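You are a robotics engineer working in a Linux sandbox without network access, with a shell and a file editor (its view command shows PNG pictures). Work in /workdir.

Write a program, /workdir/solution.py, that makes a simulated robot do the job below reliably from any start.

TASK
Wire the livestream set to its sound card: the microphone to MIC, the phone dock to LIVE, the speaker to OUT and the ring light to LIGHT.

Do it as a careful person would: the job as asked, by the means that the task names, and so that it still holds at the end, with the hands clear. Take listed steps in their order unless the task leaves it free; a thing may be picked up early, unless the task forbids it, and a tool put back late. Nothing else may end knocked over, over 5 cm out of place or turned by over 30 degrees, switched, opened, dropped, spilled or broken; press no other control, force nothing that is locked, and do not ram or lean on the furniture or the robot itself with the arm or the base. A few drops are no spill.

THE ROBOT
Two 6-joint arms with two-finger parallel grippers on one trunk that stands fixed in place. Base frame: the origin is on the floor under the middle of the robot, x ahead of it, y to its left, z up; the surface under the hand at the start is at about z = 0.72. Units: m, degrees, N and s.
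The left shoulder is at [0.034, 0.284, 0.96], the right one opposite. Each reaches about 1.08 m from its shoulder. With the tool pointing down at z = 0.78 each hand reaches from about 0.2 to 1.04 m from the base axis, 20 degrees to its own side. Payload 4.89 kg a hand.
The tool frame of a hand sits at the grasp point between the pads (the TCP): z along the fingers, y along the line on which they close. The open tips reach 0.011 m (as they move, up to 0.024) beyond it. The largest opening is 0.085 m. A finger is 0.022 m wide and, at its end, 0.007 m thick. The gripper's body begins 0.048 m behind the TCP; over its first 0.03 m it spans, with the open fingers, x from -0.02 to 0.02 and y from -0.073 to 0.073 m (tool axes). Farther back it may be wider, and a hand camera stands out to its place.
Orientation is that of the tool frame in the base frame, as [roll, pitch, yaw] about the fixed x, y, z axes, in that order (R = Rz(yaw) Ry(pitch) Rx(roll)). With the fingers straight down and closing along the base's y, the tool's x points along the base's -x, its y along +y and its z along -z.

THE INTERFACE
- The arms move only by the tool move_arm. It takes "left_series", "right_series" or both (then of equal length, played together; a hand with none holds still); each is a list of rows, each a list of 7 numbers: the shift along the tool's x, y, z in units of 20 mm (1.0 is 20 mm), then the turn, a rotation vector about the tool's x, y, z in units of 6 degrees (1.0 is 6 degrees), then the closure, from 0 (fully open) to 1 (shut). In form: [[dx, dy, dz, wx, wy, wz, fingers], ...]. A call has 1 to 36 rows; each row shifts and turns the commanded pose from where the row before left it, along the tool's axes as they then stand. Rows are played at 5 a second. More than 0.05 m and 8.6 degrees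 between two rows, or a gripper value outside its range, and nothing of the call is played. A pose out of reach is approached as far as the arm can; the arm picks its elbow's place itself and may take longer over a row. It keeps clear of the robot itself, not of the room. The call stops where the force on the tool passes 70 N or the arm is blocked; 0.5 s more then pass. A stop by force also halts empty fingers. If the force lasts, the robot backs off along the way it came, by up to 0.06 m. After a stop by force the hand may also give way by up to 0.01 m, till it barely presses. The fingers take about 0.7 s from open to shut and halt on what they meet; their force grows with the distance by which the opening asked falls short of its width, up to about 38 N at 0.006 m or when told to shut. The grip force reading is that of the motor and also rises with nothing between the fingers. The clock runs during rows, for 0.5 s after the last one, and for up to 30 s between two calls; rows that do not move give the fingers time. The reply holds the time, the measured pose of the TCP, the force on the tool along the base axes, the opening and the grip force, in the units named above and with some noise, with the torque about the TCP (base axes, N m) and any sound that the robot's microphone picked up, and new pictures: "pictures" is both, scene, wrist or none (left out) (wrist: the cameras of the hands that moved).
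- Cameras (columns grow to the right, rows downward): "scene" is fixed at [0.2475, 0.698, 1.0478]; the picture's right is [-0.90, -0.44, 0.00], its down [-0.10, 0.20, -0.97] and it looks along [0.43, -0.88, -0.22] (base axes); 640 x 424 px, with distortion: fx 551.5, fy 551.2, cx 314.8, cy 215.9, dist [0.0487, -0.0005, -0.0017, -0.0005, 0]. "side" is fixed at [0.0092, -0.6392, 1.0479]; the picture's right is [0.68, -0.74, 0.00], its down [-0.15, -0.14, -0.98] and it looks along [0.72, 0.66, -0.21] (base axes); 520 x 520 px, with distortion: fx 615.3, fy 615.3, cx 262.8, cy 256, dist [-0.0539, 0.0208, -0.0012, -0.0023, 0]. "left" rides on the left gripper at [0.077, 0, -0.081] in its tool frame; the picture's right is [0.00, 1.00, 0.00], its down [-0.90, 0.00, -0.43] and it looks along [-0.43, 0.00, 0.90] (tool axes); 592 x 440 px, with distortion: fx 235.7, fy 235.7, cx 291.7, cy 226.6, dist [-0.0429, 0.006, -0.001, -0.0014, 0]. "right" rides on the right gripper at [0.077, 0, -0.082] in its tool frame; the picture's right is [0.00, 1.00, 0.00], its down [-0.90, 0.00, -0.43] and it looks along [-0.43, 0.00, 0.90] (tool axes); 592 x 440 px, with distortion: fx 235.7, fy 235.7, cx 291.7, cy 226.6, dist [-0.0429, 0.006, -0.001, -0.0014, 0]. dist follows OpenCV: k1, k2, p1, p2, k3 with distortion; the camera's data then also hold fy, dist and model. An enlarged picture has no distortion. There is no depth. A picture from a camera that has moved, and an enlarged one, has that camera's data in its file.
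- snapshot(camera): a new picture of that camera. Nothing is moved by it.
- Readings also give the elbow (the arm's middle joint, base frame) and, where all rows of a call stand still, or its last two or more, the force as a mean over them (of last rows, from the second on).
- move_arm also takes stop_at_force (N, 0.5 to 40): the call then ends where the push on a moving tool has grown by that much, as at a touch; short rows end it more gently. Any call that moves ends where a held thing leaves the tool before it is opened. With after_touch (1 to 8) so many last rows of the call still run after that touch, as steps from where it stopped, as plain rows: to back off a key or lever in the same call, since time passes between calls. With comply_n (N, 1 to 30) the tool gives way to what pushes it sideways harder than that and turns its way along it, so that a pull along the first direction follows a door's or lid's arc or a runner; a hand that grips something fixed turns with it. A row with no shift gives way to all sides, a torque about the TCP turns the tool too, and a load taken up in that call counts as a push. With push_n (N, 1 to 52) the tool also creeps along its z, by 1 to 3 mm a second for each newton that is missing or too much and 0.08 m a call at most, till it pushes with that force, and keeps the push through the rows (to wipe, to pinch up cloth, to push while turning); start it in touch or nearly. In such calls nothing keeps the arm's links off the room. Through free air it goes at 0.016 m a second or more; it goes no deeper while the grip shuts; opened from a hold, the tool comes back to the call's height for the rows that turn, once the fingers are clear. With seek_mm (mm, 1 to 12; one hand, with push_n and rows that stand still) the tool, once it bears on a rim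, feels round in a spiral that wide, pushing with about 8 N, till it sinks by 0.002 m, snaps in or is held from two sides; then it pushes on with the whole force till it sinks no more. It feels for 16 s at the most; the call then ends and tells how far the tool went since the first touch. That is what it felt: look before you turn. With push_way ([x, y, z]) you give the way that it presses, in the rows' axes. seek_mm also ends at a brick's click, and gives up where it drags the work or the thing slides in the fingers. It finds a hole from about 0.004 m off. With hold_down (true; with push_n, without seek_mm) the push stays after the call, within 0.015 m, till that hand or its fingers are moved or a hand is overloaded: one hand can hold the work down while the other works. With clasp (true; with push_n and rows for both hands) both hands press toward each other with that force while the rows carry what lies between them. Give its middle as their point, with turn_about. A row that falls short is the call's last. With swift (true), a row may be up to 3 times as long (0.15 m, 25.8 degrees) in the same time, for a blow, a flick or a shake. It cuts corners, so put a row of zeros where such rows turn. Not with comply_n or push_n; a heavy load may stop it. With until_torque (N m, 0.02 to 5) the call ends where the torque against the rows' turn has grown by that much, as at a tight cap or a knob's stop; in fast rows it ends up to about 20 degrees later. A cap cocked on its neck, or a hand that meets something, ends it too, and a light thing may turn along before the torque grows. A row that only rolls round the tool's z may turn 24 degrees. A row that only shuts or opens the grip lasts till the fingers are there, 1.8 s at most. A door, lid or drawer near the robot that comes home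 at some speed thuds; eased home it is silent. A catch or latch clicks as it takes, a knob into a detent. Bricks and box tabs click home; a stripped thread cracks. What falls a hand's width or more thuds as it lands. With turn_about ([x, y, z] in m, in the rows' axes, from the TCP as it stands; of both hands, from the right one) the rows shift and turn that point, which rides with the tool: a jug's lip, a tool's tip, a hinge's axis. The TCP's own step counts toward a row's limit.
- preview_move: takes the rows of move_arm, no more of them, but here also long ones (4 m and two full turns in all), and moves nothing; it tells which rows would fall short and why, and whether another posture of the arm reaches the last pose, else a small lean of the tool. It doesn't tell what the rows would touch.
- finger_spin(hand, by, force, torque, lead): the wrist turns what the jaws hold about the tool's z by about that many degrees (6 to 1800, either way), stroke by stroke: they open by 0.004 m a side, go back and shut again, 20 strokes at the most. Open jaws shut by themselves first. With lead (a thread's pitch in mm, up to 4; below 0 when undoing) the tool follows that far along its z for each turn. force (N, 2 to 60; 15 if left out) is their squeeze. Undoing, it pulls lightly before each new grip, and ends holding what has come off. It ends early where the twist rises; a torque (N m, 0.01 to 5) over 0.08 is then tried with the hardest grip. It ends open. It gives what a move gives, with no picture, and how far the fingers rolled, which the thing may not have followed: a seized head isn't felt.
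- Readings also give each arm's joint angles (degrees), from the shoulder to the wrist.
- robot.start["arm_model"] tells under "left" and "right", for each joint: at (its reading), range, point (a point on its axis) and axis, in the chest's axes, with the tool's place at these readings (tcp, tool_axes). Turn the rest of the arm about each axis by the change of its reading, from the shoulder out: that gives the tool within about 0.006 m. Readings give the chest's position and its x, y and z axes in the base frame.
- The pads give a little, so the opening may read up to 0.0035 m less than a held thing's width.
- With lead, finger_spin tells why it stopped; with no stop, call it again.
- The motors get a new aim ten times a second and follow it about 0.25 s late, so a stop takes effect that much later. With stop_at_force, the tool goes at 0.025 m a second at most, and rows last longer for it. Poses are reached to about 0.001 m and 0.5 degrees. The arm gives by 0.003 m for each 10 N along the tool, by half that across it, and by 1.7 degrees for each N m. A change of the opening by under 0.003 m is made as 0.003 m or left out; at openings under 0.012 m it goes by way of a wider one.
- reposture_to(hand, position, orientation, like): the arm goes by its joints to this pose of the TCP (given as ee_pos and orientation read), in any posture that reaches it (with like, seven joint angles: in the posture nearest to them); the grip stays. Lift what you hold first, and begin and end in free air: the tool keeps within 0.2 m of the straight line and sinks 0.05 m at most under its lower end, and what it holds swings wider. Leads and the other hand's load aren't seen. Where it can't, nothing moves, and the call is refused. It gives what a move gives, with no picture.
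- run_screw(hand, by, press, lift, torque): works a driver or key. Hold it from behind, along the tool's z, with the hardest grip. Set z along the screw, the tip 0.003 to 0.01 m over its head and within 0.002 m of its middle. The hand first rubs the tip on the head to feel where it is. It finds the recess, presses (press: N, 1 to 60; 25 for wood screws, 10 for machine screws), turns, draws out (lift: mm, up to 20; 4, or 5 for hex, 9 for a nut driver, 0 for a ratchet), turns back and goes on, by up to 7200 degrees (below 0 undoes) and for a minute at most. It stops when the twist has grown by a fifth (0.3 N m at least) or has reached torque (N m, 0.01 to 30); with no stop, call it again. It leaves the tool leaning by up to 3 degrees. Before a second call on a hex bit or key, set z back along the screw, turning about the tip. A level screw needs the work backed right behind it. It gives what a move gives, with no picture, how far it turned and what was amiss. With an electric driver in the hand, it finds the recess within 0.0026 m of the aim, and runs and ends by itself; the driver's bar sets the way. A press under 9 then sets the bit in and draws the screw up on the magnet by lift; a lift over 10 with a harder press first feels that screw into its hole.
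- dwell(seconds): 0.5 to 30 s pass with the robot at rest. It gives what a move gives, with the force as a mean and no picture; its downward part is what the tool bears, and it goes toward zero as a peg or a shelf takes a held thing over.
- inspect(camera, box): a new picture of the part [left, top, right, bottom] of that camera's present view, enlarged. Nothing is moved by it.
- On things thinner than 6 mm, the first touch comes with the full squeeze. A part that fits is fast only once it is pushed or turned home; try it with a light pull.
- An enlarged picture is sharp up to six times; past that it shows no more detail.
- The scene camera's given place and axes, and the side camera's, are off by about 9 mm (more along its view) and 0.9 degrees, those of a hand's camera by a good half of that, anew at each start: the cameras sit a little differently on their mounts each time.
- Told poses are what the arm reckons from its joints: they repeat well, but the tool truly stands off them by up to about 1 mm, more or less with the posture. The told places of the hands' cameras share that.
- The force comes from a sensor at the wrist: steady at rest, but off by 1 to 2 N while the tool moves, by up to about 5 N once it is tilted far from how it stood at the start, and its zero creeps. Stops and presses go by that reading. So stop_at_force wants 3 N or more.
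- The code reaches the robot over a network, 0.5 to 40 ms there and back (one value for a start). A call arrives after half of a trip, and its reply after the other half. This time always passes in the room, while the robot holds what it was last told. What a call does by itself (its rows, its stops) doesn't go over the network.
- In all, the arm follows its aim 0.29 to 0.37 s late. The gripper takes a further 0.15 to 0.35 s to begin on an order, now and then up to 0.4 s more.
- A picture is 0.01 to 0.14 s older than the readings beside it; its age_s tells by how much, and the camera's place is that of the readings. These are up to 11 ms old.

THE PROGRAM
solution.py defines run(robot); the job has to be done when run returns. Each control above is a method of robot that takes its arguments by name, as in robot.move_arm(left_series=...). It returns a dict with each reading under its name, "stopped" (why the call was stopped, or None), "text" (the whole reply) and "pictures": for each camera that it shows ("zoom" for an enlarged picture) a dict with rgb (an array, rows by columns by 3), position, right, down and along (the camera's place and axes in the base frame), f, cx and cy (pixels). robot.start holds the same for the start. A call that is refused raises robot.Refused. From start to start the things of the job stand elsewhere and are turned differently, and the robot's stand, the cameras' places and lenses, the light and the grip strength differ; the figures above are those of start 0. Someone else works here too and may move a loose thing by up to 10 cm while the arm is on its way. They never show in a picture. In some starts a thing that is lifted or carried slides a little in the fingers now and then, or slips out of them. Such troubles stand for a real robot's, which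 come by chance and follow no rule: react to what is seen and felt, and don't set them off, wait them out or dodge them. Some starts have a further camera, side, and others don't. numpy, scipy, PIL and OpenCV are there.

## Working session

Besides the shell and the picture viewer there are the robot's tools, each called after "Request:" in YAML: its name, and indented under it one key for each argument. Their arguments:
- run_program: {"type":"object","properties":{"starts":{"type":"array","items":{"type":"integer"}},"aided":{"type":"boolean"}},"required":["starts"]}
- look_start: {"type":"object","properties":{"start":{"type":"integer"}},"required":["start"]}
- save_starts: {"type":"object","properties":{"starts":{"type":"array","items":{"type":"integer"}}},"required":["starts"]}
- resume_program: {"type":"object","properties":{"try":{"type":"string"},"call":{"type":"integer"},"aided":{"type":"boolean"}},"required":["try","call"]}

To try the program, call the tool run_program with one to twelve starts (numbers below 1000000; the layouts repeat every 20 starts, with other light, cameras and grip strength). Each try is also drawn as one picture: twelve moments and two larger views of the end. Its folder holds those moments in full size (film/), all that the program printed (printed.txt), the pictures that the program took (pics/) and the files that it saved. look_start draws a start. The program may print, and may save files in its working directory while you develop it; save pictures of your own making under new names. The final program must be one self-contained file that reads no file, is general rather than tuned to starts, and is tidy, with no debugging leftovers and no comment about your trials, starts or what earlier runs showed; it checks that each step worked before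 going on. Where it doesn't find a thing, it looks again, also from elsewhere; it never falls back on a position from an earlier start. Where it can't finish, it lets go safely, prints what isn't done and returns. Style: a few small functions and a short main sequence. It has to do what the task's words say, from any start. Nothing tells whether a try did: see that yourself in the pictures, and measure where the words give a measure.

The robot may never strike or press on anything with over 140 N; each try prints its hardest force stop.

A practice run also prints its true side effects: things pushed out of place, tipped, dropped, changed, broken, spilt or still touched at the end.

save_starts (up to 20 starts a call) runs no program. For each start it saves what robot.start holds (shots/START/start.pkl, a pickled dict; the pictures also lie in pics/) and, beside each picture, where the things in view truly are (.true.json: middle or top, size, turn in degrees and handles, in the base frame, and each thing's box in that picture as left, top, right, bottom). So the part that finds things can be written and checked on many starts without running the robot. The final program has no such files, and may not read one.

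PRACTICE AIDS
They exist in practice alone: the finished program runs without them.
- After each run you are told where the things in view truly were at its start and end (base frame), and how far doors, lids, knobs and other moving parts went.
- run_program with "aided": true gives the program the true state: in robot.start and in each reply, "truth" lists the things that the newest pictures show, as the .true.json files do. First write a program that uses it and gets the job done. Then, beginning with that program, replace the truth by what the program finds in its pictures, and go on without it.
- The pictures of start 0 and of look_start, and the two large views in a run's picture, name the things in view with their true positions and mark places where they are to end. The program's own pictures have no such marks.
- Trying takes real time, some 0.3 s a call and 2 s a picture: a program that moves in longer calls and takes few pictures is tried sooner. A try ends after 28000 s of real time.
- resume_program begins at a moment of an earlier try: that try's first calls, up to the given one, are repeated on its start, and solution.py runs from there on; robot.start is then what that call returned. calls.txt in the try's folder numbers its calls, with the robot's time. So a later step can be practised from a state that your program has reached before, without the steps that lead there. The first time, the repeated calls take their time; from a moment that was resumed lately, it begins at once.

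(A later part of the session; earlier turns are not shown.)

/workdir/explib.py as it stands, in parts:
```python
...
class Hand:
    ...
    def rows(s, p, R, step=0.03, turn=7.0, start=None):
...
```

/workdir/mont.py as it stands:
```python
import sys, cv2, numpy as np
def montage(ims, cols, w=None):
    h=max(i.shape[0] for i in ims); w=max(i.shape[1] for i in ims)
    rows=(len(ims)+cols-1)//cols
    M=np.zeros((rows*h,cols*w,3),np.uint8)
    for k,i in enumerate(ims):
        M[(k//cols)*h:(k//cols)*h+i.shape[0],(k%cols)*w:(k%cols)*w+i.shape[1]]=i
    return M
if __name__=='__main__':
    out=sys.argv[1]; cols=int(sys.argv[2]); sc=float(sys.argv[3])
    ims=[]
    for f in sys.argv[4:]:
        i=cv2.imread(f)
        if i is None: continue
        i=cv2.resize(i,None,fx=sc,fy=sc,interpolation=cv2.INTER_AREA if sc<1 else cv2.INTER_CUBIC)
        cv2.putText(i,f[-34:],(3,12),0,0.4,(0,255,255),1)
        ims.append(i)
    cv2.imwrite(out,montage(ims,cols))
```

View /workdir/v/a.png

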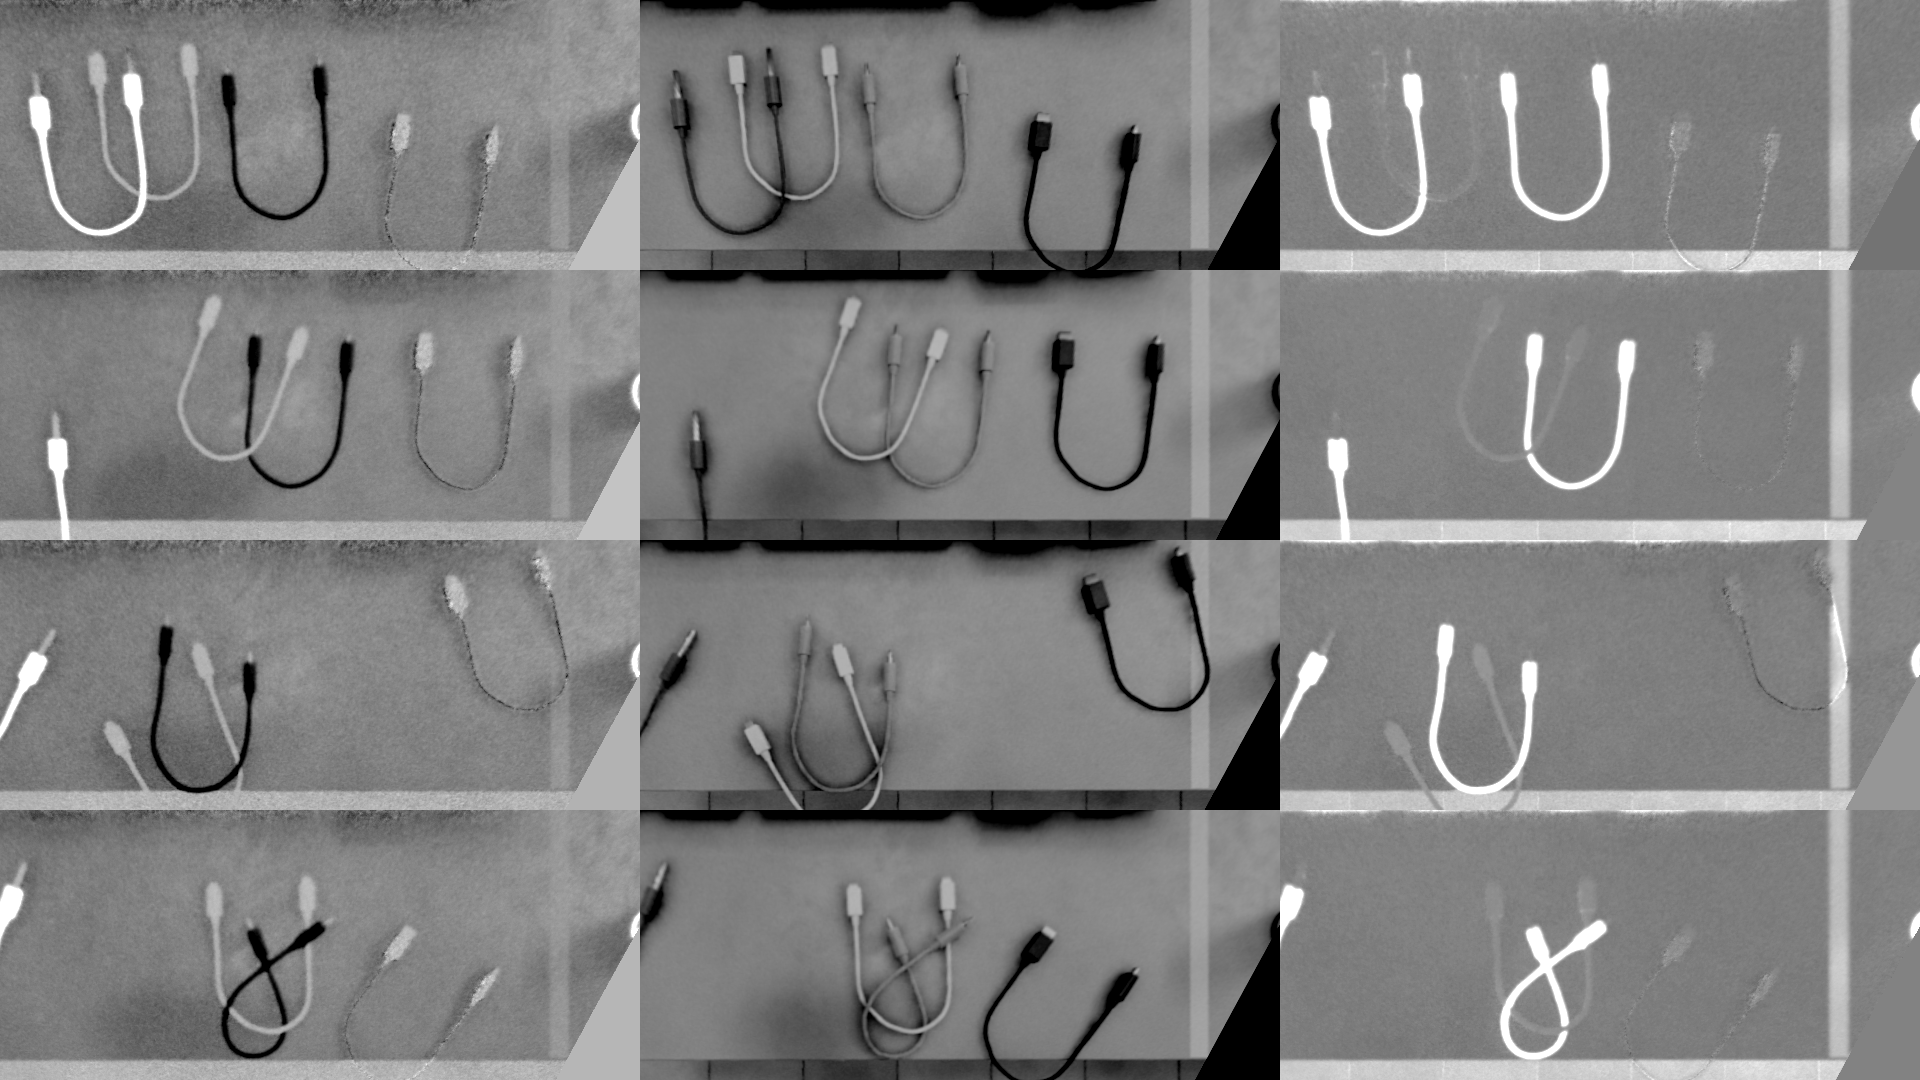

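View /workdir/v/b.png

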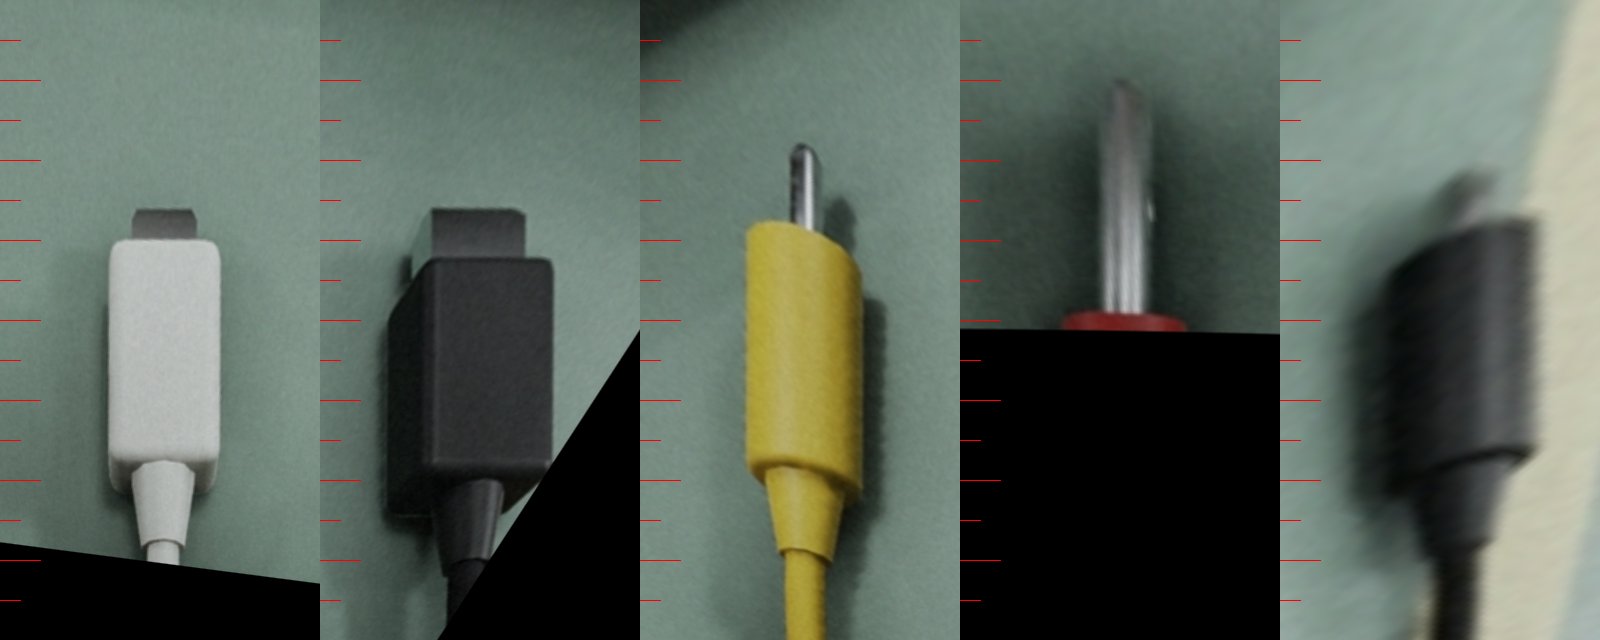

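```bash
cd /workdir; cat > core.py <<'EOF'
"""Wires the livestream set to its sound card with the right hand.

Work is done in the set's frame: the origin is on the table under the MUSIC socket,
x points into the sockets, y along the set toward the microphone, z up. Units: m, degrees, N.
"""
from collections import namedtuple

import cv2
import numpy as np
from scipy.optimize import least_squares
from scipy.spatial.transform import Rotation

Plug = namedtuple("Plug", "colour width height pin")
Spot = namedtuple("Spot", "point heading")

JACK = Plug("red", 0.015, 0.015, 0.030)
USB_C = Plug("white", 0.014, 0.010, 0.0065)
MINI_JACK = Plug("yellow", 0.012, 0.012, 0.014)
USB_A = Plug("black", 0.017, 0.011, 0.010)
BARREL = Plug("black", 0.012, 0.012, 0.010)
BODY = 0.028

LEADS = [{"MIC": JACK, "microphone": JACK},
         {"dock": USB_C, "LIVE": USB_C},
         {"speaker": MINI_JACK, "OUT": MINI_JACK},
         {"LIGHT": USB_A, "ring light": BARREL}]

TABLE_Z = 0.72
SOCKET_Z = 0.036
SOCKET_Y = {"microphone": 0.250, "dock": 0.152, "MIC": 0.072, "LIVE": 0.036, "MUSIC": 0.0,
            "OUT": -0.036, "LIGHT": -0.072, "speaker": -0.155, "ring light": -0.252}
DISC_RADIUS = 0.010
PAD_MIDDLE = np.array([0.0275, 0.0, 0.061])
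PAD_HUES = [50, 123, 276, 196, 7]

LOOKOUTS = [(0.68, -0.05), (0.55, -0.15), (0.80, -0.15), (0.55, 0.15), (0.55, -0.35)]
CALIBRATION_VIEWS = [(0.17, -35, 30), (0.10, 0, 5), (0.03, 40, 30), (0.0, 0, 45),
                     (-0.05, -40, 30), (-0.12, 0, 5), (-0.18, 35, 30)]
LEAN = 15
MM = 0.001
X, Y, Z = np.eye(3)


class Trouble(Exception):
    """A step did not work."""


# ---------------------------------------------------------------- geometry

def turn(axes, degrees):
    return Rotation.from_euler(axes, degrees, degrees=True).as_matrix()


def tool(heading=0.0, lean=0.0):
    return turn("yz", [-lean, heading]) @ np.diag([-1.0, 1.0, -1.0])


def socket(name):
    return np.array([0.0, SOCKET_Y[name], SOCKET_Z])


def grid(xs, ys, z):
    return np.stack(np.meshgrid(xs, ys, z, indexing="ij"), -1).squeeze()


def ramp(value, low, high):
    return np.clip((value - low) / (high - low), 0, 1).astype(np.float32)


PLAN = grid(np.arange(-0.29, 0.0, MM), np.arange(-0.42, 0.37, MM), 0.005)
TABLE = (PLAN[..., 0] > -0.248) & (PLAN[..., 0] < -0.010) & (PLAN[..., 1] < 0.340)


def cell(point):
    return tuple(np.rint((point - PLAN[0, 0])[:2] / MM).astype(int))


class View:
    def __init__(self, picture, rig=np.zeros(4), mount=np.zeros(6)):
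        self.picture = picture
        told = np.column_stack([picture["right"], picture["down"], picture["along"]])
        frame = turn("z", rig[3])
        self.position = (picture["position"] + told @ mount[:3] - rig[:3]) @ frame
        self.axes = frame.T @ told @ turn("xyz", mount[3:])

    def pixels(self, points):
        p = self.picture
        local = (points - self.position) @ self.axes
        x, y = np.moveaxis(local[..., :2] / np.maximum(local[..., 2:], MM), -1, 0)
        k1, k2, p1, p2, _ = p.get("dist", np.zeros(5))
        r2 = x * x + y * y
        gain = 1 + k1 * r2 + k2 * r2 * r2
        u = p["f"] * (x * gain + 2 * p1 * x * y + p2 * (r2 + 2 * x * x)) + p["cx"]
        v = p["f"] * (y * gain + 2 * p2 * x * y + p1 * (r2 + 2 * y * y)) + p["cy"]
        return np.stack([u, v], -1)

    def sample(self, points):
        image = cv2.GaussianBlur(np.maximum(self.picture["rgb"], 1).astype(np.float32), (0, 0), 0.6)
        return cv2.remap(image, self.pixels(points).astype(np.float32), None, cv2.INTER_LINEAR)


# ---------------------------------------------------------------- the arm

class Arm:
    def __init__(self, robot, side):
        self.robot, self.side, self.reply = robot, side, robot.start
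        self.rig, self.mount, self.closure = np.zeros(4), np.zeros(6), 0.0

    def reading(self, name):
        return np.array(self.reply[f"{self.side}_{name}"])

    @property
    def position(self):
        return (self.reading("ee_pos") - self.rig[:3]) @ turn("z", self.rig[3])

    @property
    def axes(self):
        return turn("z", -self.rig[3]) @ turn("xyz", self.reading("orientation"))

    @property
    def force(self):
        return self.reading("force") @ turn("z", self.rig[3])

    def play(self, rows, **options):
        for i in range(0, len(rows), 36):
            series = [[*map(float, row), self.closure] for row in rows[i:i + 36]]
            self.reply = self.robot.move_arm(**{f"{self.side}_series": series}, **options)
            if self.reply["stopped"]:
                return False
        return True

    def go(self, position, axes=None, step=0.03, **options):
        shift, start = position - self.position, self.axes
        spin = Rotation.from_matrix(np.eye(3) if axes is None else start.T @ axes).as_rotvec(degrees=True)
        count = int(max(np.linalg.norm(shift) / step, np.linalg.norm(spin) / 7)) + 1
        frames = [start @ Rotation.from_rotvec(spin * i / count, degrees=True).as_matrix() for i in range(count)]
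        return self.play([np.r_[shift @ frame / 0.02, spin / 6] / count for frame in frames], **options)

    def feel(self, position, axes=None, limit=8):
        return self.go(position, axes, step=0.01, stop_at_force=limit)

    def grip(self, opening):
        self.closure = 1 - opening / 0.085
        self.play(np.zeros((4, 6)))
        return float(self.reading("finger_gap"))

    def look(self, box=None):
        if box is None:
            picture = self.robot.snapshot(camera=self.side)["pictures"][self.side]
        else:
            picture = self.robot.inspect(camera=self.side, box=box)["pictures"]["zoom"]
        return View(picture, self.rig, self.mount)


# ---------------------------------------------------------------- finding the set

def find_card(picture):
    view = View(picture)
    span = np.arange(-0.6, 0.6, 0.002)
    points = grid(view.position[0] + 0.2 + span, view.position[1] + span, TABLE_Z + PAD_MIDDLE[2])
    hue, saturation, value = np.moveaxis(cv2.cvtColor(view.sample(points) / 255, cv2.COLOR_RGB2HSV), -1, 0)
    vivid = ramp(saturation * value, 0, 0.15)
    pads = [cv2.blur(vivid * (np.abs((hue - pad + 180) % 360 - 180) < 22), (7, 7)) for pad in PAD_HUES]
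    middles = np.argwhere(pads[2] >= 0.5 * pads[2].max())[:5000]
    headings = np.arange(-180, 180)
    pitch = turn("z", headings)[:, :2, 1] * SOCKET_Y["LIVE"] / 0.002
    places = [np.rint(middles[:, None] + i * pitch).astype(int).clip(0, len(span) - 1) for i in range(-2, 3)]
    scores = np.prod([pad[at[..., 0], at[..., 1]] for pad, at in zip(pads, places)], 0)
    if scores.max() < 0.2:
        return None
    i, j = np.argwhere(scores >= 0.9 * scores.max()).T
    heading = np.angle(np.exp(1j * np.radians(headings[j])).mean(), deg=True)
    return np.r_[points[tuple(middles[i].T)].mean(0) - turn("z", heading) @ PAD_MIDDLE, heading]


def find_disc(view, name, reach):
    step, half = 0.00025, 48
    radius = np.hypot(*np.mgrid[-half:half + 1, -half:half + 1]) * step
    disc = ((radius < DISC_RADIUS) != (name == "dock")).astype(np.float32)
    rim = (np.abs(radius - DISC_RADIUS) < 0.002).astype(np.float32)
    span = np.arange(-half * step - reach, half * step + reach, step)
    points = socket(name) + grid(0.0, span, span)
    scores = cv2.matchTemplate(view.sample(points).mean(-1), disc, cv2.TM_CCOEFF_NORMED, mask=rim)
    scores[~(np.abs(scores) < 1)] = 0
    i, j = np.unravel_index(scores.argmax(), scores.shape)
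    return view.pixels(points[i + half, j + half]) if scores[i, j] > 0.72 else None


def fit_rig(pictures, rig, mount, reach):
    seen = []
    for i, picture in enumerate(pictures):
        view = View(picture, rig, mount)
        for name in SOCKET_Y:
            sight = socket(name) - view.position
            if sight[0] > 0.5 * np.linalg.norm(sight) and (pixel := find_disc(view, name, reach)) is not None:
                seen.append((i, name, pixel))

    def misfit(x):
        views = [View(picture, x[:4], x[4:]) for picture in pictures]
        errors = [views[i].pixels(socket(name)) - pixel for i, name, pixel in seen]
        return np.r_[np.ravel(errors), x[4:7] / 0.01, x[7:]]

    fit = least_squares(misfit, np.r_[rig, mount], loss="cauchy", f_scale=0.7, x_scale="jac")
    return fit.x[:4], fit.x[4:], np.sum(np.hypot(*fit.fun[:-6].reshape(-1, 2).T) < 1.2)


def calibrate(arm):
    pictures = []
    for y, heading, lean in CALIBRATION_VIEWS:
        arm.go([0, y, 0.085 + lean * MM] + turn("z", heading) @ [-0.09, 0, 0], tool(heading, lean))
        pictures.append(arm.look().picture)
    for reach in (0.016, 0.008, 0.003):
        arm.rig, arm.mount, agreeing = fit_rig(pictures, arm.rig, arm.mount, reach)
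    note("calibrated", agreeing, arm.rig, arm.mount)
    return agreeing >= 22


def find_set(arm):
    for x, y in LOOKOUTS:
        arm.rig = np.zeros(4)
        arm.go(np.r_[arm.position[:2], 1.1])
        arm.go([x, y, 1.1], tool())
        if (rig := find_card(arm.look().picture)) is None:
            continue
        arm.rig = rig
        arm.go([-0.08, 0, 0.36], tool())
        arm.go([-0.08, 0, 0.16])
        if (rig := find_card(arm.look().picture)) is None:
            continue
        arm.rig = rig
        if calibrate(arm):
            return
    raise Trouble("the sound card was not found")


# ---------------------------------------------------------------- finding plugs and cables

def lead_maps(view):
    plan = view.sample(PLAN)
    seen = TABLE & (cv2.erode(plan[..., 0], np.ones((5, 5))) > 0)
    bare = np.where(seen[..., None], plan, np.median(plan[seen], 0)).astype(np.uint8)
    r, g, b = np.moveaxis(np.log((plan + 8) / (cv2.medianBlur(bare, 51) + 8.0)), -1, 0)
    light, grey = (r + g + b) / 3, cv2.GaussianBlur((r + b) / 2 - g, (0, 0), 0.8)
    plain = ramp(grey, 0.02, 0.06) * ramp(r - b, 0.3, 0.2)
    maps = {"red": ramp(r - g, 0.35, 0.75),
            "yellow": ramp(g - b, 0.25, 0.55) * ramp(r - g, 0.8, 0.5) * ramp(light, -0.9, -0.6),
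            "white": plain * ramp(light, -0.05, 0.1) * ramp(r - b, 0.14, 0.08),
            "black": plain * ramp(light, -0.25, -0.5)}
    return {colour: cover * seen for colour, cover in maps.items()}


def stencil(heading, *boxes):
    span = np.arange(-45, 46) * MM
    along, across = np.moveaxis(grid(span, span, 0.0) @ turn("z", heading)[:, :2], -1, 0)
    total = 0
    for weight, back, front, inner, outer in boxes:
        inside = (ramp(np.minimum(along - back, front - along), -MM / 2, MM / 2)
                  * ramp(np.minimum(np.abs(across) - inner, outer - np.abs(across)), -MM / 2, MM / 2))
        total = total + weight * inside / inside.sum()
    return total


def find_plugs(maps, plug):
    half, side = BODY / 2, plug.width / 2
    headings = np.arange(-180, 180, 5)
    scores = np.stack([cv2.filter2D(maps[plug.colour], -1, stencil(
        heading, (0.8, -half, half, -1, side), (0.2, -half - 0.02, -half, -1, 0.002),
        (-0.6, -half, half, side + MM, side + 0.004), (-0.2, half + MM, half + 0.006, -1, side),
        (-0.2, -half - 0.005, -half - MM, 0.0045, side + 0.002))) for heading in headings])
    best, found = scores.max(0), []
    while best.max() > 0.55 and len(found) < 2:
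        i, j = np.unravel_index(best.argmax(), best.shape)
        found.append(Spot(PLAN[i, j] * [1, 1, 0], headings[scores[:, i, j].argmax()]))
        note("  plug", plug.colour, best.max(), *found[-1])
        best[np.linalg.norm(PLAN - PLAN[i, j], axis=-1) < 0.02] = 0
    return found


def crowding(cover, heading, inner, outer):
    return cv2.filter2D(cover, -1, stencil(heading, (1, -0.02, 0.014, inner, outer)))


def arches(maps, wired):
    zone = np.zeros(TABLE.shape, np.uint8)
    for lead in wired:
        colour = next(iter(lead.values())).colour
        ends = [cell(socket(name)) for name in lead]
        cable = np.argwhere(cv2.blur(maps[colour], (3, 3)) > 0.7)
        cable = cable[np.abs(cable[:, 1] - np.mean(ends, 0)[1]) < 130]
        cv2.fillConvexPoly(zone, cv2.convexHull(np.vstack([cable, ends])[:, ::-1].astype(np.int32)), 1)
    return cv2.distanceTransform(1 - zone, cv2.DIST_L2, 3) * MM


def survey(arm, y=None):
    arm.go(np.r_[arm.position[:2], max(arm.position[2], 0.1)])
    if y is None:
        arm.go([-0.11, -0.03, 0.25], tool())
        return lead_maps(arm.look())
    arm.go([-0.083, y, 0.2], tool())
    return lead_maps(arm.look([126, 0, 458, 248]))


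# ---------------------------------------------------------------- handling leads

def grasp_pose(spot):
    axes = tool(spot.heading, LEAN)
    heel = spot.point + turn("z", spot.heading) @ [-0.012, 0, 0.001]
    return heel - axes @ [0.011, 0, 0.024], axes


def take(arm, spot, width):
    position, axes = grasp_pose(spot)
    arm.closure = 1 - (width + 0.011) / 0.085
    arm.go(position + 0.07 * Z - 0.03 * X * (spot.point[0] > -0.06), axes)
    arm.go(position + 0.045 * Z)
    if not arm.feel(position + 0.002 * Z, axes, 4):
        raise Trouble("something is in the fingers' way")
    arm.go(position, axes)
    gap = arm.grip(0)
    note("  took", gap, arm.position - position, arm.force)
    if abs(gap - width) > 0.002:
        raise Trouble(f"the fingers closed to {gap:.4f} m instead of {width} m")
    return position, axes


def let_go(arm):
    arm.grip(min(0.085, float(arm.reading("finger_gap")) + 0.008))
    arm.feel(arm.position - 0.05 * arm.axes[:, 2])


def free_spots(maps, plug, heading, wired, own):
    others = sum(cover for colour, cover in maps.items() if colour != plug.colour)
    side = plug.width / 2
    load = crowding(others, heading, side + MM, side + 0.016)
    if own:
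        load += crowding(maps[plug.colour], heading, side + 0.004, side + 0.016)
    return (load < 0.015) & (arches(maps, wired) > 0.02)


def drag_free(arm, maps, plug, spot, wired, anchor):
    cover = maps[plug.colour]
    room = arches(maps, wired)
    goals = free_spots(maps, plug, 0, wired, False) & (room > 0.035)
    goals = cv2.erode(goals.astype(np.uint8), np.ones((17, 17))) > 0
    goals &= (PLAN[..., 0] > -0.2) & (PLAN[..., 0] < -0.06) & (np.abs(PLAN[..., 1]) < 0.3)
    if anchor is not None:
        goals &= np.linalg.norm(PLAN - anchor, axis=-1) < 0.2
    shifts = (PLAN[goals] - spot.point) * [1, 1, 0]
    shifts = shifts[np.linalg.norm(shifts, axis=1) > 0.02]
    if not len(shifts):
        raise Trouble("no free place for the plug")
    shift = shifts[np.argmin(np.linalg.norm(shifts * [1, 2, 0], axis=1) + 3 * shifts[:, 0].clip(0))]
    behind = spot.point - turn("z", spot.heading) @ [0.04, 0, 0]
    holds = []
    for heading in range(-90, 90, 10):
        line = cv2.filter2D(cover, -1, stencil(heading, (1, -0.012, 0.012, -1, 0.0015)))
        load = crowding(sum(maps.values()), heading, 0.005, 0.017)
        fits = (line > 0.6) & (load < 0.015) & (room > 0.025)
        cost = np.where(fits, np.linalg.norm(PLAN - behind, axis=-1) - 0.02 * line, 1)
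        at = np.unravel_index(cost.argmin(), cost.shape)
        holds.append((cost[at], heading, at))
    cost, heading, at = min(holds)
    if cost > 0.15:
        raise Trouble("no free stretch of cable")
    note("  drag", PLAN[at], heading, "by", shift)
    position, axes = take(arm, Spot(PLAN[at] * [1, 1, 0], heading), 0.004)
    for offset in (0.006 * Z, shift * X + 0.006 * Z, shift + 0.006 * Z, shift + MM * Z):
        if not arm.feel(position + offset, limit=6):
            break
    let_go(arm)


def insert(arm, name, plug, tip):
    axes = tool(0, LEAN)
    mouth = socket(name) - axes @ tip
    over = mouth - 0.008 * X + 0.025 * Z
    path = [(np.r_[arm.position[:2], over[2]], None), (over, axes), (mouth - 0.008 * X, axes)]
    if not all(arm.feel(*pose) for pose in path):
        raise Trouble("the lead caught on the way")
    arm.go(mouth - 0.004 * X, axes)
    held_picture(arm, "pre")
    arm.play(np.zeros((3, 6)), push_n=28, seek_mm=3, push_way=(X @ axes).tolist())
    note("  seek", arm.position - mouth, arm.force, said(arm))
    home = "snap" in arm.reply["text"]
    arm.go(arm.position + arm.force[0] * 0.00015 * X)
    note("  relaxed", arm.position - mouth, arm.force)
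    if not home:
        arm.go(mouth - 0.008 * X, step=0.005)
        raise Trouble("the plug did not go in")


def plug_in(arm, name, lead, wired, done):
    plug = lead[name]
    other, = set(lead) - {name}
    spots = find_plugs(survey(arm), USB_A if plug is BARREL else plug)
    if not spots:
        raise Trouble("the plug was not seen")
    if other not in done and lead[other] == plug:
        spots.sort(key=lambda spot: spot.point[1] * (SOCKET_Y[other] - SOCKET_Y[name]))
    maps = survey(arm, spots[0].point[1])
    close = [spot for spot in find_plugs(maps, plug) if np.linalg.norm(spot.point - spots[0].point) < 0.02]
    if not close:
        raise Trouble("the plug was not seen from close by")
    spot = close[0]
    plan_picture(maps, spot)
    if abs(spot.heading) > 100 or not free_spots(maps, plug, spot.heading, wired, True)[cell(spot.point)]:
        drag_free(arm, maps, plug, spot, wired, socket(other) if other in done else None)
        return False
    take(arm, spot, plug.width)
    held_picture(arm, "took")
    tip = spot.point + turn("z", spot.heading) @ [BODY / 2 + plug.pin, 0, plug.height / 2]
    insert(arm, name, plug, (tip - arm.position) @ arm.axes * [1, 0, 1])
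    let_go(arm)
    return True


def recover(arm):
    if arm.closure == 1 and arm.reading("finger_gap") > 0.002:
        arm.feel(np.r_[arm.position[:2], 0.08])
        arm.feel([-0.15, arm.position[1], 0.08], tool(0, LEAN))
        arm.feel([-0.15, arm.position[1], 0.028], limit=4)
    let_go(arm)


def run(robot):
    spare, arm = Arm(robot, "left"), Arm(robot, "right")
    spare.go(np.r_[spare.position[:2], 1.12])
    spare.go([0.35, 0.55, 1.12])
    find_set(arm)
    done = set()
    for i, lead in enumerate(LEADS):
        for name in lead:
            for _ in range(5):
                try:
                    note(name)
                    if plug_in(arm, name, lead, LEADS[:i], done):
                        done.add(name)
                        break
                except Trouble as trouble:
                    note("  TROUBLE", trouble, arm.reply["stopped"])
                    recover(arm)
    survey(arm)
    print("not done:", [name for lead in LEADS for name in lead if name not in done])
EOF
cat > debug.py <<'EOF'


# ---- development aids
import pickle as _pickle
_LOG = open("log.txt", "w"); _VIEWS = []; _ROBOT = []
def note(*a):
    np.set_printoptions(precision=4, suppress=True, linewidth=200)
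    print(f"[{len(_VIEWS):3d}]", *[round(float(x), 4) if isinstance(x, (float, np.floating)) else x for x in a], file=_LOG, flush=True)
def said(arm):
    return [l for l in arm.reply["text"].split("\n") if not l.startswith(("left", "right", "chest", "t:"))]
_look = Arm.look
def _logged(self, box=None):
    view = _look(self, box)
    _VIEWS.append(dict(picture=view.picture, rig=self.rig, mount=self.mount, position=self.position, axes=self.axes, truth=_ROBOT[0].last.get("truth"), tag=""))
    return view
Arm.look = _logged
def held_picture(arm, tag):
    arm.look([236, 205, 348, 325]); _VIEWS[-1]["tag"] = tag
def plan_picture(maps, spot):
    _VIEWS[-1]["tag"] = "close"; _VIEWS[-1]["spot"] = tuple(spot)
class _Spy:
    def __init__(s, robot): s.robot, s.start, s.last, s.calls = robot, robot.start, robot.start, 0
    def __getattr__(s, name):
        def call(**k):
            s.last = getattr(s.robot, name)(**k); s.calls += 1
            if s.last.get("stopped"): note("     stop in call", s.calls, s.last["stopped"][:110])
            return s.last
        return call
_run = run
def run(robot):
    _ROBOT.append(_Spy(robot))
    try: _run(_ROBOT[0])
    finally: _pickle.dump(_VIEWS, open("views.pkl", "wb"))
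EOF
cat core.py debug.py > solution.py
```

```text
(no output)
```

Request:
run_program:
  starts: [0]
  aided: true

```text
start 0: the program crashed; ended at 131 s after 102 calls; force stops 0; side effects: none; picture: runs/009_start0/film.png
truly, at the start (base frame, m): red lead middle [0.495, 0.179, 0.723]; red plug middle [0.592, 0.228, 0.727], turned -88.0 degrees; red plug middle [0.595, 0.137, 0.727], turned -88.0 degrees; white lead middle [0.562, 0.047, 0.723]; white plug middle [0.643, 0.103, 0.725], turned -83.0 degrees; white plug middle [0.654, 0.011, 0.725], turned -83.0 degrees; yellow lead middle [0.588, -0.061, 0.723]; yellow plug middle [0.69, -0.071, 0.726], turned -122.0 degrees; yellow plug middle [0.641, -0.148, 0.726], turned -122.0 degrees; black lead middle [0.601, -0.312, 0.723]; black plug middle [0.676, -0.246, 0.725], turned -76.0 degrees; black plug middle [0.698, -0.335, 0.726], turned -76.0 degrees; shadow drum middle [0.62, -0.455, 0.759], turned -90.0 degrees; electric candle middle [0.575, -0.54, 0.762], turned -90.0 degrees
truly, at the end (base frame, m): red lead middle [0.495, 0.179, 0.723]; red plug middle [0.592, 0.228, 0.727], turned -88.0 degrees; red plug middle [0.595, 0.137, 0.727], turned -88.0 degrees; white lead middle [0.562, 0.047, 0.723]; white plug middle [0.643, 0.103, 0.725], turned -83.0 degrees; white plug middle [0.654, 0.011, 0.725], turned -83.0 degrees; yellow lead middle [0.588, -0.061, 0.723]; yellow plug middle [0.69, -0.071, 0.726], turned -122.0 degrees; yellow plug middle [0.641, -0.148, 0.726], turned -122.0 degrees; black lead middle [0.601, -0.312, 0.723]; black plug middle [0.676, -0.246, 0.725], turned -76.0 degrees; black plug middle [0.698, -0.335, 0.726], turned -76.0 degrees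; shadow drum middle [0.62, -0.455, 0.759], turned -90.0 degrees; sweets tray leaflet middle [0.934, -0.45, 0.853], turned 90.0 degrees; electric candle middle [0.575, -0.54, 0.762], turned -90.0 degrees; green lantern roof middle [0.755, -0.555, 0.741], turned -90.0 degrees
Traceback (most recent call last):
  File "solution.py", line 475, in run
    try: _run(_ROBOT[0])
         ~~~~^^^^^^^^^^^
  File "solution.py", line 429, in run
    find_set(arm)
    ~~~~~~~~^^^^^
  File "solution.py", line 233, in find_set
    raise Trouble("the sound card was not found")
<run_path>.Trouble: the sound card was not found
```

```bash
cd /workdir; cat runs/009_start0/log.txt | cut -c1-330
```

```text
[  9] calibrated 0 [ 0.7623 -0.0138  0.7171  1.072 ] [-0.  0. -0. -0. -0. -0.]
[ 18] calibrated 0 [ 0.7671 -0.0134  0.7174  7.7184] [-0.  0. -0. -0. -0. -0.]
[ 27] calibrated 0 [ 0.7644 -0.0127  0.7206 -0.2193] [-0. -0. -0.  0.  0.  0.]
[ 36] calibrated 1 [ 0.7623 -0.0141  0.7173  0.8393] [ 0. -0.  0.  0.  0.  0.]
[ 45] calibrated 0 [ 0.762  -0.0136  0.7173  1.1571] [-0.  0. -0. -0. -0. -0.]
```

```bash
cd /workdir; cat > off.py <<'EOF'
import pickle, sys, time
exec(open('/workdir/core.py').read())
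np.set_printoptions(precision=4, suppress=True, linewidth=200)
def note(*a): print(*a)
def load(run): return pickle.load(open(f'/workdir/runs/{run}/views.pkl','rb'))
def view(d): return View(d['picture'], d['rig'], d['mount'])
from mont import montage
EOF
cat > t6.py <<'EOF'
exec(open('off.py').read())
V=load('009_start0')
print(find_card(V[0]['picture']), find_card(V[1]['picture']))
rig=find_card(V[1]['picture']); ims=[]
for d in V[2:8]:
    v=View(d['picture'],rig); im=d['picture']['rgb'][...,::-1].copy()
    for n in SOCKET_Y:
        cv2.circle(im,np.int32(v.pixels(socket(n))),2,(0,0,255),-1)
        p=find_disc(v,n,0.016)
        if p is not None: cv2.circle(im,np.int32(p),2,(0,255,0),-1)
    ims.append(im[150:350])
cv2.imwrite('v/a.png',montage(ims,3))
EOF
python3 t6.py
```

```text
[ 0.7485 -0.0107  0.72    0.1905] [ 0.7626 -0.0112  0.72    0.3077]
```

View /workdir/v/a.png

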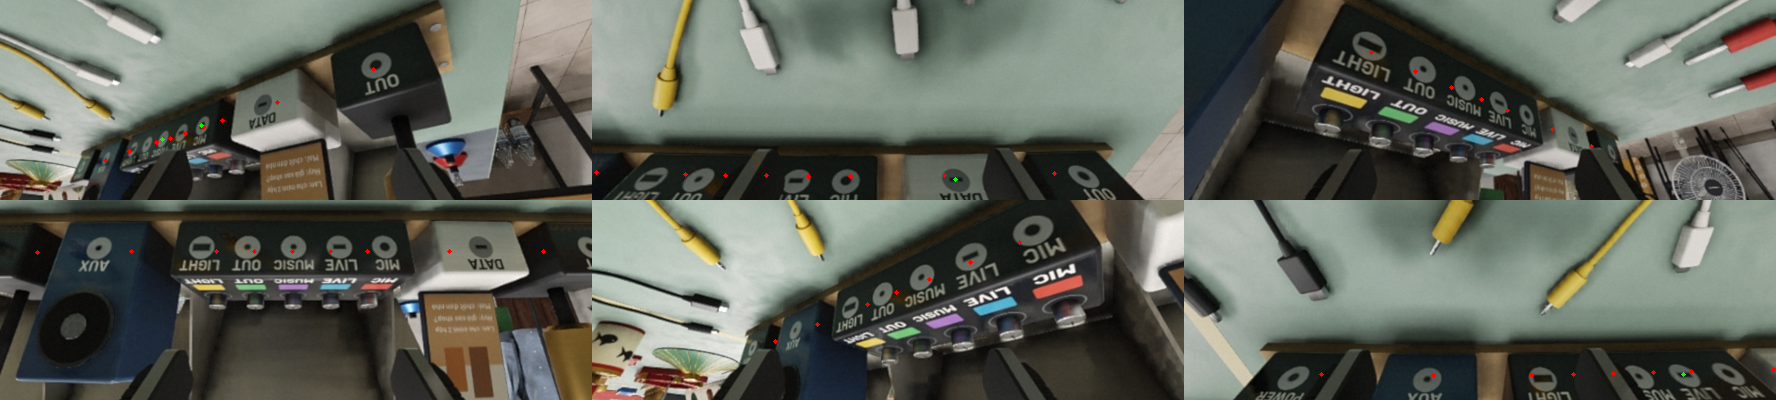

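```bash
cd /workdir; python3 - <<'EOF'
s=open('core.py').read()
a=s.index('def find_card'); b=s.index('# ---------------------------------------------------------------- finding plugs')
s=s[:a]+'''def find_pads(picture):
    """The sound card's five coloured pads in the base frame, or None."""
    view, step = View(picture), 0.002
    span = np.arange(-0.6, 0.6, step)
    points = grid(view.position[0] + 0.2 + span, view.position[1] + span, TABLE_Z + PADS[0, 2])
    hue, saturation, value = np.moveaxis(cv2.cvtColor(view.sample(points) / 255, cv2.COLOR_RGB2HSV), -1, 0)
    vivid = ramp(saturation * value, 0, 0.15)
    pads = [cv2.blur(vivid * (np.abs((hue - pad + 180) % 360 - 180) < 22), (7, 7)) for pad in PAD_HUES]
    middles = np.argwhere(pads[2] >= 0.5 * pads[2].max())[:5000, None]
    across = turn("z", np.arange(360))[:, :2, 1] / step
    places = [np.rint(middles + y * across).astype(int).clip(0, len(span) - 1).reshape(-1, 2) for y in PADS[:, 1]]
    scores = np.prod([pad[tuple(at.T)] for pad, at in zip(pads, places)], 0)
    if scores.max() < 0.2:
        return None
    near = [np.linalg.norm(points - points[tuple(at[scores.argmax()])], axis=-1) < 0.02 for at in places]
    return np.array([np.average(points[m], 0, pad[m] ** 2) for pad, m in zip(pads, near)])


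def find_disc(view, name):
    """The pixel at the middle of the disc around a socket, or None."""
    sight = socket(name) - view.position
    if sight[0] < 0.5 * np.linalg.norm(sight):
        return None
    step, half = 0.00025, 48
    radius = np.hypot(*np.mgrid[-half:half + 1, -half:half + 1]) * step
    disc = ((radius < DISC_RADIUS) != (name == "dock")).astype(np.float32)
    rim = (np.abs(radius - DISC_RADIUS) < 0.002).astype(np.float32)
    span = np.arange(-0.02, 0.02, step)
    points = socket(name) + grid(0.0, span, span)
    scores = cv2.matchTemplate(view.sample(points).mean(-1), disc, cv2.TM_CCOEFF_NORMED, mask=rim)
    scores[~(np.abs(scores) < 1)] = 0
    i, j = np.unravel_index(scores.argmax(), scores.shape)
    return view.pixels(points[i + half, j + half]) if scores[i, j] > 0.72 else None


def sight_pads(view):
    pads = find_pads(view.picture)
    return [] if pads is None else list(zip(PADS, View(view.picture).pixels(pads)))


def sight_discs(view):
    found = [(socket(name), find_disc(view, name)) for name in SOCKET_Y]
    return [(point, pixel) for point, pixel in found if pixel is not None]


def calibrate(arm, poses, sight):
    """Fits the set's place and the camera's true mount to landmarks; returns how many of them agree."""
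    seen = []
    for y, z, heading, lean in poses:
        arm.go([0, y, z] + turn("z", heading) @ [-0.1, 0, 0], tool(heading, lean))
        view = arm.look()
        seen += [(view.picture, point, pixel) for point, pixel in sight(view)]

    def misfit(x):
        errors = [View(picture, x[:4], x[4:]).pixels(point) - pixel for picture, point, pixel in seen]
        return np.r_[np.ravel(errors), x[4:7] / 0.01, x[7:]]

    fit = least_squares(misfit, np.r_[arm.rig, arm.mount], loss="soft_l1", f_scale=0.5, x_scale="jac")
    arm.rig, arm.mount = fit.x[:4], fit.x[4:]
    agreeing = np.sum(np.hypot(*fit.fun[:-6].reshape(-1, 2).T) < 1.5)
    note("calibrated", agreeing, len(seen), fit.fun[:-6].std(), arm.rig, arm.mount)
    return agreeing


def find_set(arm):
    for x, y in LOOKOUTS:
        arm.rig, arm.mount = np.zeros(4), np.zeros(6)
        arm.go(np.r_[arm.position[:2], 1.1])
        arm.go([x, y, 1.1], tool())
        pads = find_pads(arm.look().picture)
        if pads is None:
            continue
        across = pads[-1] - pads[0]
        heading = np.degrees(np.arctan2(-across[0], across[1]))
        arm.rig = np.r_[pads[2] - turn("z", heading) @ PADS[2], heading]
        arm.go([-0.1, 0, 0.38], tool())
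        if calibrate(arm, PAD_VIEWS, sight_pads) >= 10 and calibrate(arm, DISC_VIEWS, sight_discs) >= 20:
            return
    raise Trouble("the sound card was not found")


'''+s[b:]
s=s.replace("PAD_MIDDLE = np.array([0.0275, 0.0, 0.061])","PADS = np.array([(0.0275, 0.036 * i, 0.061) for i in range(-2, 3)])")
a=s.index('CALIBRATION_VIEWS ='); b=s.index('LEAN =')
s=s[:a]+'''PAD_VIEWS = [(0.0, 0.20, 0, -10), (0.0, 0.16, 35, 15), (0.0, 0.16, -35, 15), (0.0, 0.14, 0, 45)]
DISC_VIEWS = [(0.17, 0.11, -35, 30), (0.10, 0.08, 0, 10), (0.03, 0.11, 40, 30), (0.0, 0.12, 0, 45),
              (-0.05, 0.11, -40, 30), (-0.12, 0.08, 0, 10), (-0.18, 0.11, 35, 30)]
'''+s[b:]
open('core.py','w').write(s)
EOF
cat core.py debug.py > solution.py
```

```text
(no output)
```

Request:
run_program:
  starts: [0]
  aided: true

```text
start 0: the program ran to its end; ended at 440 s after 271 calls; force stops 0; side effects: none; picture: runs/010_start0/film.png
truly, at the start (base frame, m): red lead middle [0.495, 0.179, 0.723]; red plug middle [0.592, 0.228, 0.727], turned -88.0 degrees; red plug middle [0.595, 0.137, 0.727], turned -88.0 degrees; white lead middle [0.562, 0.047, 0.723]; white plug middle [0.643, 0.103, 0.725], turned -83.0 degrees; white plug middle [0.654, 0.011, 0.725], turned -83.0 degrees; yellow lead middle [0.588, -0.061, 0.723]; yellow plug middle [0.69, -0.071, 0.726], turned -122.0 degrees; yellow plug middle [0.641, -0.148, 0.726], turned -122.0 degrees; black lead middle [0.601, -0.312, 0.723]; black plug middle [0.676, -0.246, 0.725], turned -76.0 degrees; black plug middle [0.698, -0.335, 0.726], turned -76.0 degrees; shadow drum middle [0.62, -0.455, 0.759], turned -90.0 degrees; electric candle middle [0.575, -0.54, 0.762], turned -90.0 degrees
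truly, at the end (base frame, m): red lead middle [0.655, 0.151, 0.746]; red plug middle [0.742, 0.24, 0.756], turned -90.0 degrees; red plug middle [0.743, 0.062, 0.756], turned -90.0 degrees; white lead middle [0.646, 0.084, 0.748]; white plug middle [0.731, 0.142, 0.756], turned -89.0 degrees; white plug middle [0.731, 0.026, 0.757], turned -90.0 degrees; yellow lead middle [0.647, -0.105, 0.746]; yellow plug middle [0.735, -0.046, 0.756], turned -90.0 degrees; yellow plug middle [0.735, -0.165, 0.756], turned -90.0 degrees; black lead middle [0.601, -0.312, 0.723]; black plug middle [0.676, -0.246, 0.725], turned -76.0 degrees; black plug middle [0.698, -0.335, 0.726], turned -76.0 degrees; phin leaflet middle [0.934, -0.01, 0.853], turned 90.0 degrees
not done: ['LIGHT', 'ring light']
```

```bash
cd /workdir; cat runs/010_start0/log.txt | cut -c1-360
```

```text
[  5] calibrated 18 20 0.5681 [ 0.7432 -0.0104  0.7167  0.191 ] [ 0.0003 -0.0086  0.0154  0.2878  0.201   0.0529]
[ 12] calibrated 37 37 0.1852 [ 0.7424 -0.0099  0.7206 -0.0036] [ 0.0004 -0.0065  0.0197  0.0901  0.2577  0.2091]
[ 12] MIC
[ 13]   plug red 0.9328 [-0.162  0.147  0.   ] 0
[ 13]   plug red 0.8454 [-0.166  0.239  0.   ] 0
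[ 14]   plug red 0.9801 [-0.165  0.239  0.   ] 0
[ 14]   plug red 0.9461 [-0.162  0.147  0.   ] 0
[ 14]   took 0.0149 [ 0.     -0.0005 -0.0003] [-0.7  0.2  0. ]
[ 16]      stop in call 46 stopped in row 3 (right hand): it sank and bears again, or is held from two sides; the commanded pose is now t
[ 16]   seek [0.0342 0.0008 0.0019] [-2.5     0.1998  1.2   ] ['the right tool went since the first touch: [0.0229, 0.0001, 0.0022]', 'heard: snap', 'stopped in row 3 (right hand): it sank and bears again, or is held from two sides; the commanded pose is now the measured one']
[ 16]   relaxed [0.0342 0.0008 0.0019] [-1.3     0.4999  0.    ]
[ 16] microphone
[ 17]   plug red 0.8241 [-0.149  0.238  0.   ] 70
[ 17]   plug red 0.5716 [-0.156  0.219  0.   ] -110
[ 18]   plug red 0.935 [-0.151  0.232  0.   ] 70
[ 18]   took 0.0149 [ 0.0001 -0.0002  0.0005] [-1.      0.2999 -0.2   ]
[ 20]      stop in call 67 stopped in row 3 (right hand): it sank and bears again, or is held from two sides; the commanded pose is now t
[ 20]   seek [0.0326 0.0005 0.0002] [ 0.5 -0.3 -2.5] ['the right tool went since the first touch: [0.0213, 0.0002, -0.0003]', 'heard: snap', 'stopped in row 3 (right hand): it sank and bears again, or is held from two sides; the commanded pose is now the measured one']
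[ 20]   relaxed [0.0323 0.0005 0.0004] [-4.3999 -2.3003  0.1   ]
[ 20] dock
[ 21]   plug white 0.8996 [-0.089  0.021  0.   ] 10
[ 21]   plug white 0.7236 [-0.111  0.112  0.   ] 10
[ 22]   plug white 0.8538 [-0.088  0.02   0.   ] 5
[ 22]   plug white 0.614 [-0.1    0.112  0.   ] 5
[ 22]   drag [-0.14   0.108  0.005] 10 by [-0.052 -0.005  0.   ]
[ 22]   took 0.0031 [-0.      0.0001  0.    ] [-0.2 -0.2 -0.3]
[ 22] dock
[ 23]   plug white 0.9189 [-0.089  0.021  0.   ] 10
[ 23]   plug white 0.913 [-0.152  0.113  0.   ] 20
[ 24]   plug white 0.8571 [-0.089  0.02   0.   ] 5
[ 24]   plug white 0.8403 [-0.151  0.113  0.   ] 15
[ 24]   took 0.0139 [0.     0.     0.0002] [-0.5  0.1  0.1]
[ 26]      stop in call 105 stopped in row 3 (right hand): it sank and bears again, or is held from two sides; the commanded pose is now t
[ 26]   seek [0.0099 0.0001 0.0017] [-2.7001  0.9998  1.9   ] ['the right tool went since the first touch: [0.0065, -0.0005, 0.0016]', 'heard: snap', 'stopped in row 3 (right hand): it sank and bears again, or is held from two sides; the commanded pose is now the measured one']
[ 26]   relaxed [0.0098 0.0001 0.0016] [-1.6     0.2999  2.    ]
[ 26] LIVE
[ 27]   plug white 0.8633 [-0.08   0.025  0.   ] -30
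[ 27]   plug white 0.6435 [-0.025  0.173  0.   ] 0
[ 28]   plug white 0.8583 [-0.082  0.025  0.   ] -35
[ 28]   plug white 0.5768 [-0.025  0.171  0.   ] 0
[ 28]   took 0.0139 [0.0001 0.0004 0.0002] [-0.3  0.6  0.1]
[ 30]      stop in call 126 stopped in row 3 (right hand): it sank and bears again, or is held from two sides; the commanded pose is now t
[ 30]   seek [0.0103 0.0004 0.0023] [-2.1     0.1999  0.3   ] ['the right tool went since the first touch: [0.0076, 0.0004, 0.0023]', 'heard: snap', 'stopped in row 3 (right hand): it sank and bears again, or is held from two sides; the commanded pose is now the measured one']
[ 30]   relaxed [0.0103 0.0004 0.0022] [-1.2     0.1999  0.2   ]
[ 30] speaker
[ 31]   plug yellow 0.8492 [-0.107 -0.135  0.   ] -30
[ 31]   plug yellow 0.8247 [-0.058 -0.057  0.   ] -30
[ 32]   plug yellow 0.9148 [-0.107 -0.135  0.   ] -30
[ 32]   plug yellow 0.8683 [-0.058 -0.057  0.   ] -30
[ 32]   took 0.012 [-0.0002 -0.     -0.0006] [-0.6  0.3  0. ]
[ 34]      stop in call 147 stopped in row 3 (right hand): it sank and bears again, or is held from two sides; the commanded pose is now t
[ 34]   seek [0.0197 0.0003 0.0007] [-1.1     0.4999  0.2   ] ['the right tool went since the first touch: [0.0116, -0.0002, 0.0006]', 'heard: snap', 'stopped in row 3 (right hand): it sank and bears again, or is held from two sides; the commanded pose is now the measured one']
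[ 34]   relaxed [0.0196 0.0003 0.0007] [-0.5  0.5  0. ]
[ 34] OUT
[ 35]   plug yellow 0.7348 [-0.053 -0.061  0.   ] 5
[ 36]   plug yellow 0.7823 [-0.052 -0.061  0.   ] 5
[ 36]   drag [-0.09  -0.065  0.005] 10 by [-0.02  0.    0.  ]
[ 36]   took 0.0031 [ 0.     -0.0005  0.0001] [-0.4  0.6 -0.2]
[ 36] OUT
[ 37]   plug yellow 0.7264 [-0.072 -0.055  0.   ] 15
[ 38]   plug yellow 0.7845 [-0.071 -0.054  0.   ] 15
[ 38]   took 0.012 [-0.0001  0.     -0.0001] [-0.7  0.6 -0.4]
[ 40]      stop in call 185 stopped in row 3 (right hand): it sank and bears again, or is held from two sides; the commanded pose is now t
[ 40]   seek [0.0209 0.0003 0.0007] [-1.7     0.4999 -0.6   ] ['the right tool went since the first touch: [0.0105, 0.0004, 0.0004]', 'heard: snap', 'stopped in row 3 (right hand): it sank and bears again, or is held from two sides; the commanded pose is now the measured one']
[ 40]   relaxed [0.0209 0.0003 0.0007] [-0.9     0.4999 -0.6   ]
[ 40] LIGHT
[ 41]   plug black 0.6361 [-0.07 -0.24  0.  ] 10
[ 42]   TROUBLE the plug was not seen from close by None
[ 42] LIGHT
[ 43]   plug black 0.656 [-0.07  -0.239  0.   ] 10
[ 44]   TROUBLE the plug was not seen from close by None
[ 44] LIGHT
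[ 45]   plug black 0.6324 [-0.07 -0.24  0.  ] 10
[ 46]   TROUBLE the plug was not seen from close by None
[ 46] LIGHT
[ 47]   plug black 0.6335 [-0.07  -0.239  0.   ] 10
[ 48]   TROUBLE the plug was not seen from close by None
[ 48] LIGHT
[ 49]   plug black 0.629 [-0.07  -0.239  0.   ] 10
[ 50]   TROUBLE the plug was not seen from close by None
[ 50] ring light
[ 51]   plug black 0.6429 [-0.07  -0.239  0.   ] 10
[ 52]   plug black 0.6678 [-0.046 -0.327  0.   ] 15
[ 52]   TROUBLE the plug was not seen from close by None
[ 52] ring light
[ 53]   plug black 0.6575 [-0.07  -0.239  0.   ] 10
[ 54]   plug black 0.654 [-0.047 -0.327  0.   ] 15
[ 54]   TROUBLE the plug was not seen from close by None
[ 54] ring light
[ 55]   plug black 0.6423 [-0.07  -0.239  0.   ] 10
[ 56]   plug black 0.6634 [-0.046 -0.327  0.   ] 15
[ 56]   TROUBLE the plug was not seen from close by None
[ 56] ring light
[ 57]   plug black 0.6561 [-0.07  -0.239  0.   ] 10
[ 58]   plug black 0.6692 [-0.046 -0.327  0.   ] 15
[ 58]   TROUBLE the plug was not seen from close by None
[ 58] ring light
[ 59]   plug black 0.6543 [-0.07  -0.239  0.   ] 10
[ 60]   plug black 0.6723 [-0.046 -0.327  0.   ] 15
[ 60]   TROUBLE the plug was not seen from close by None
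```

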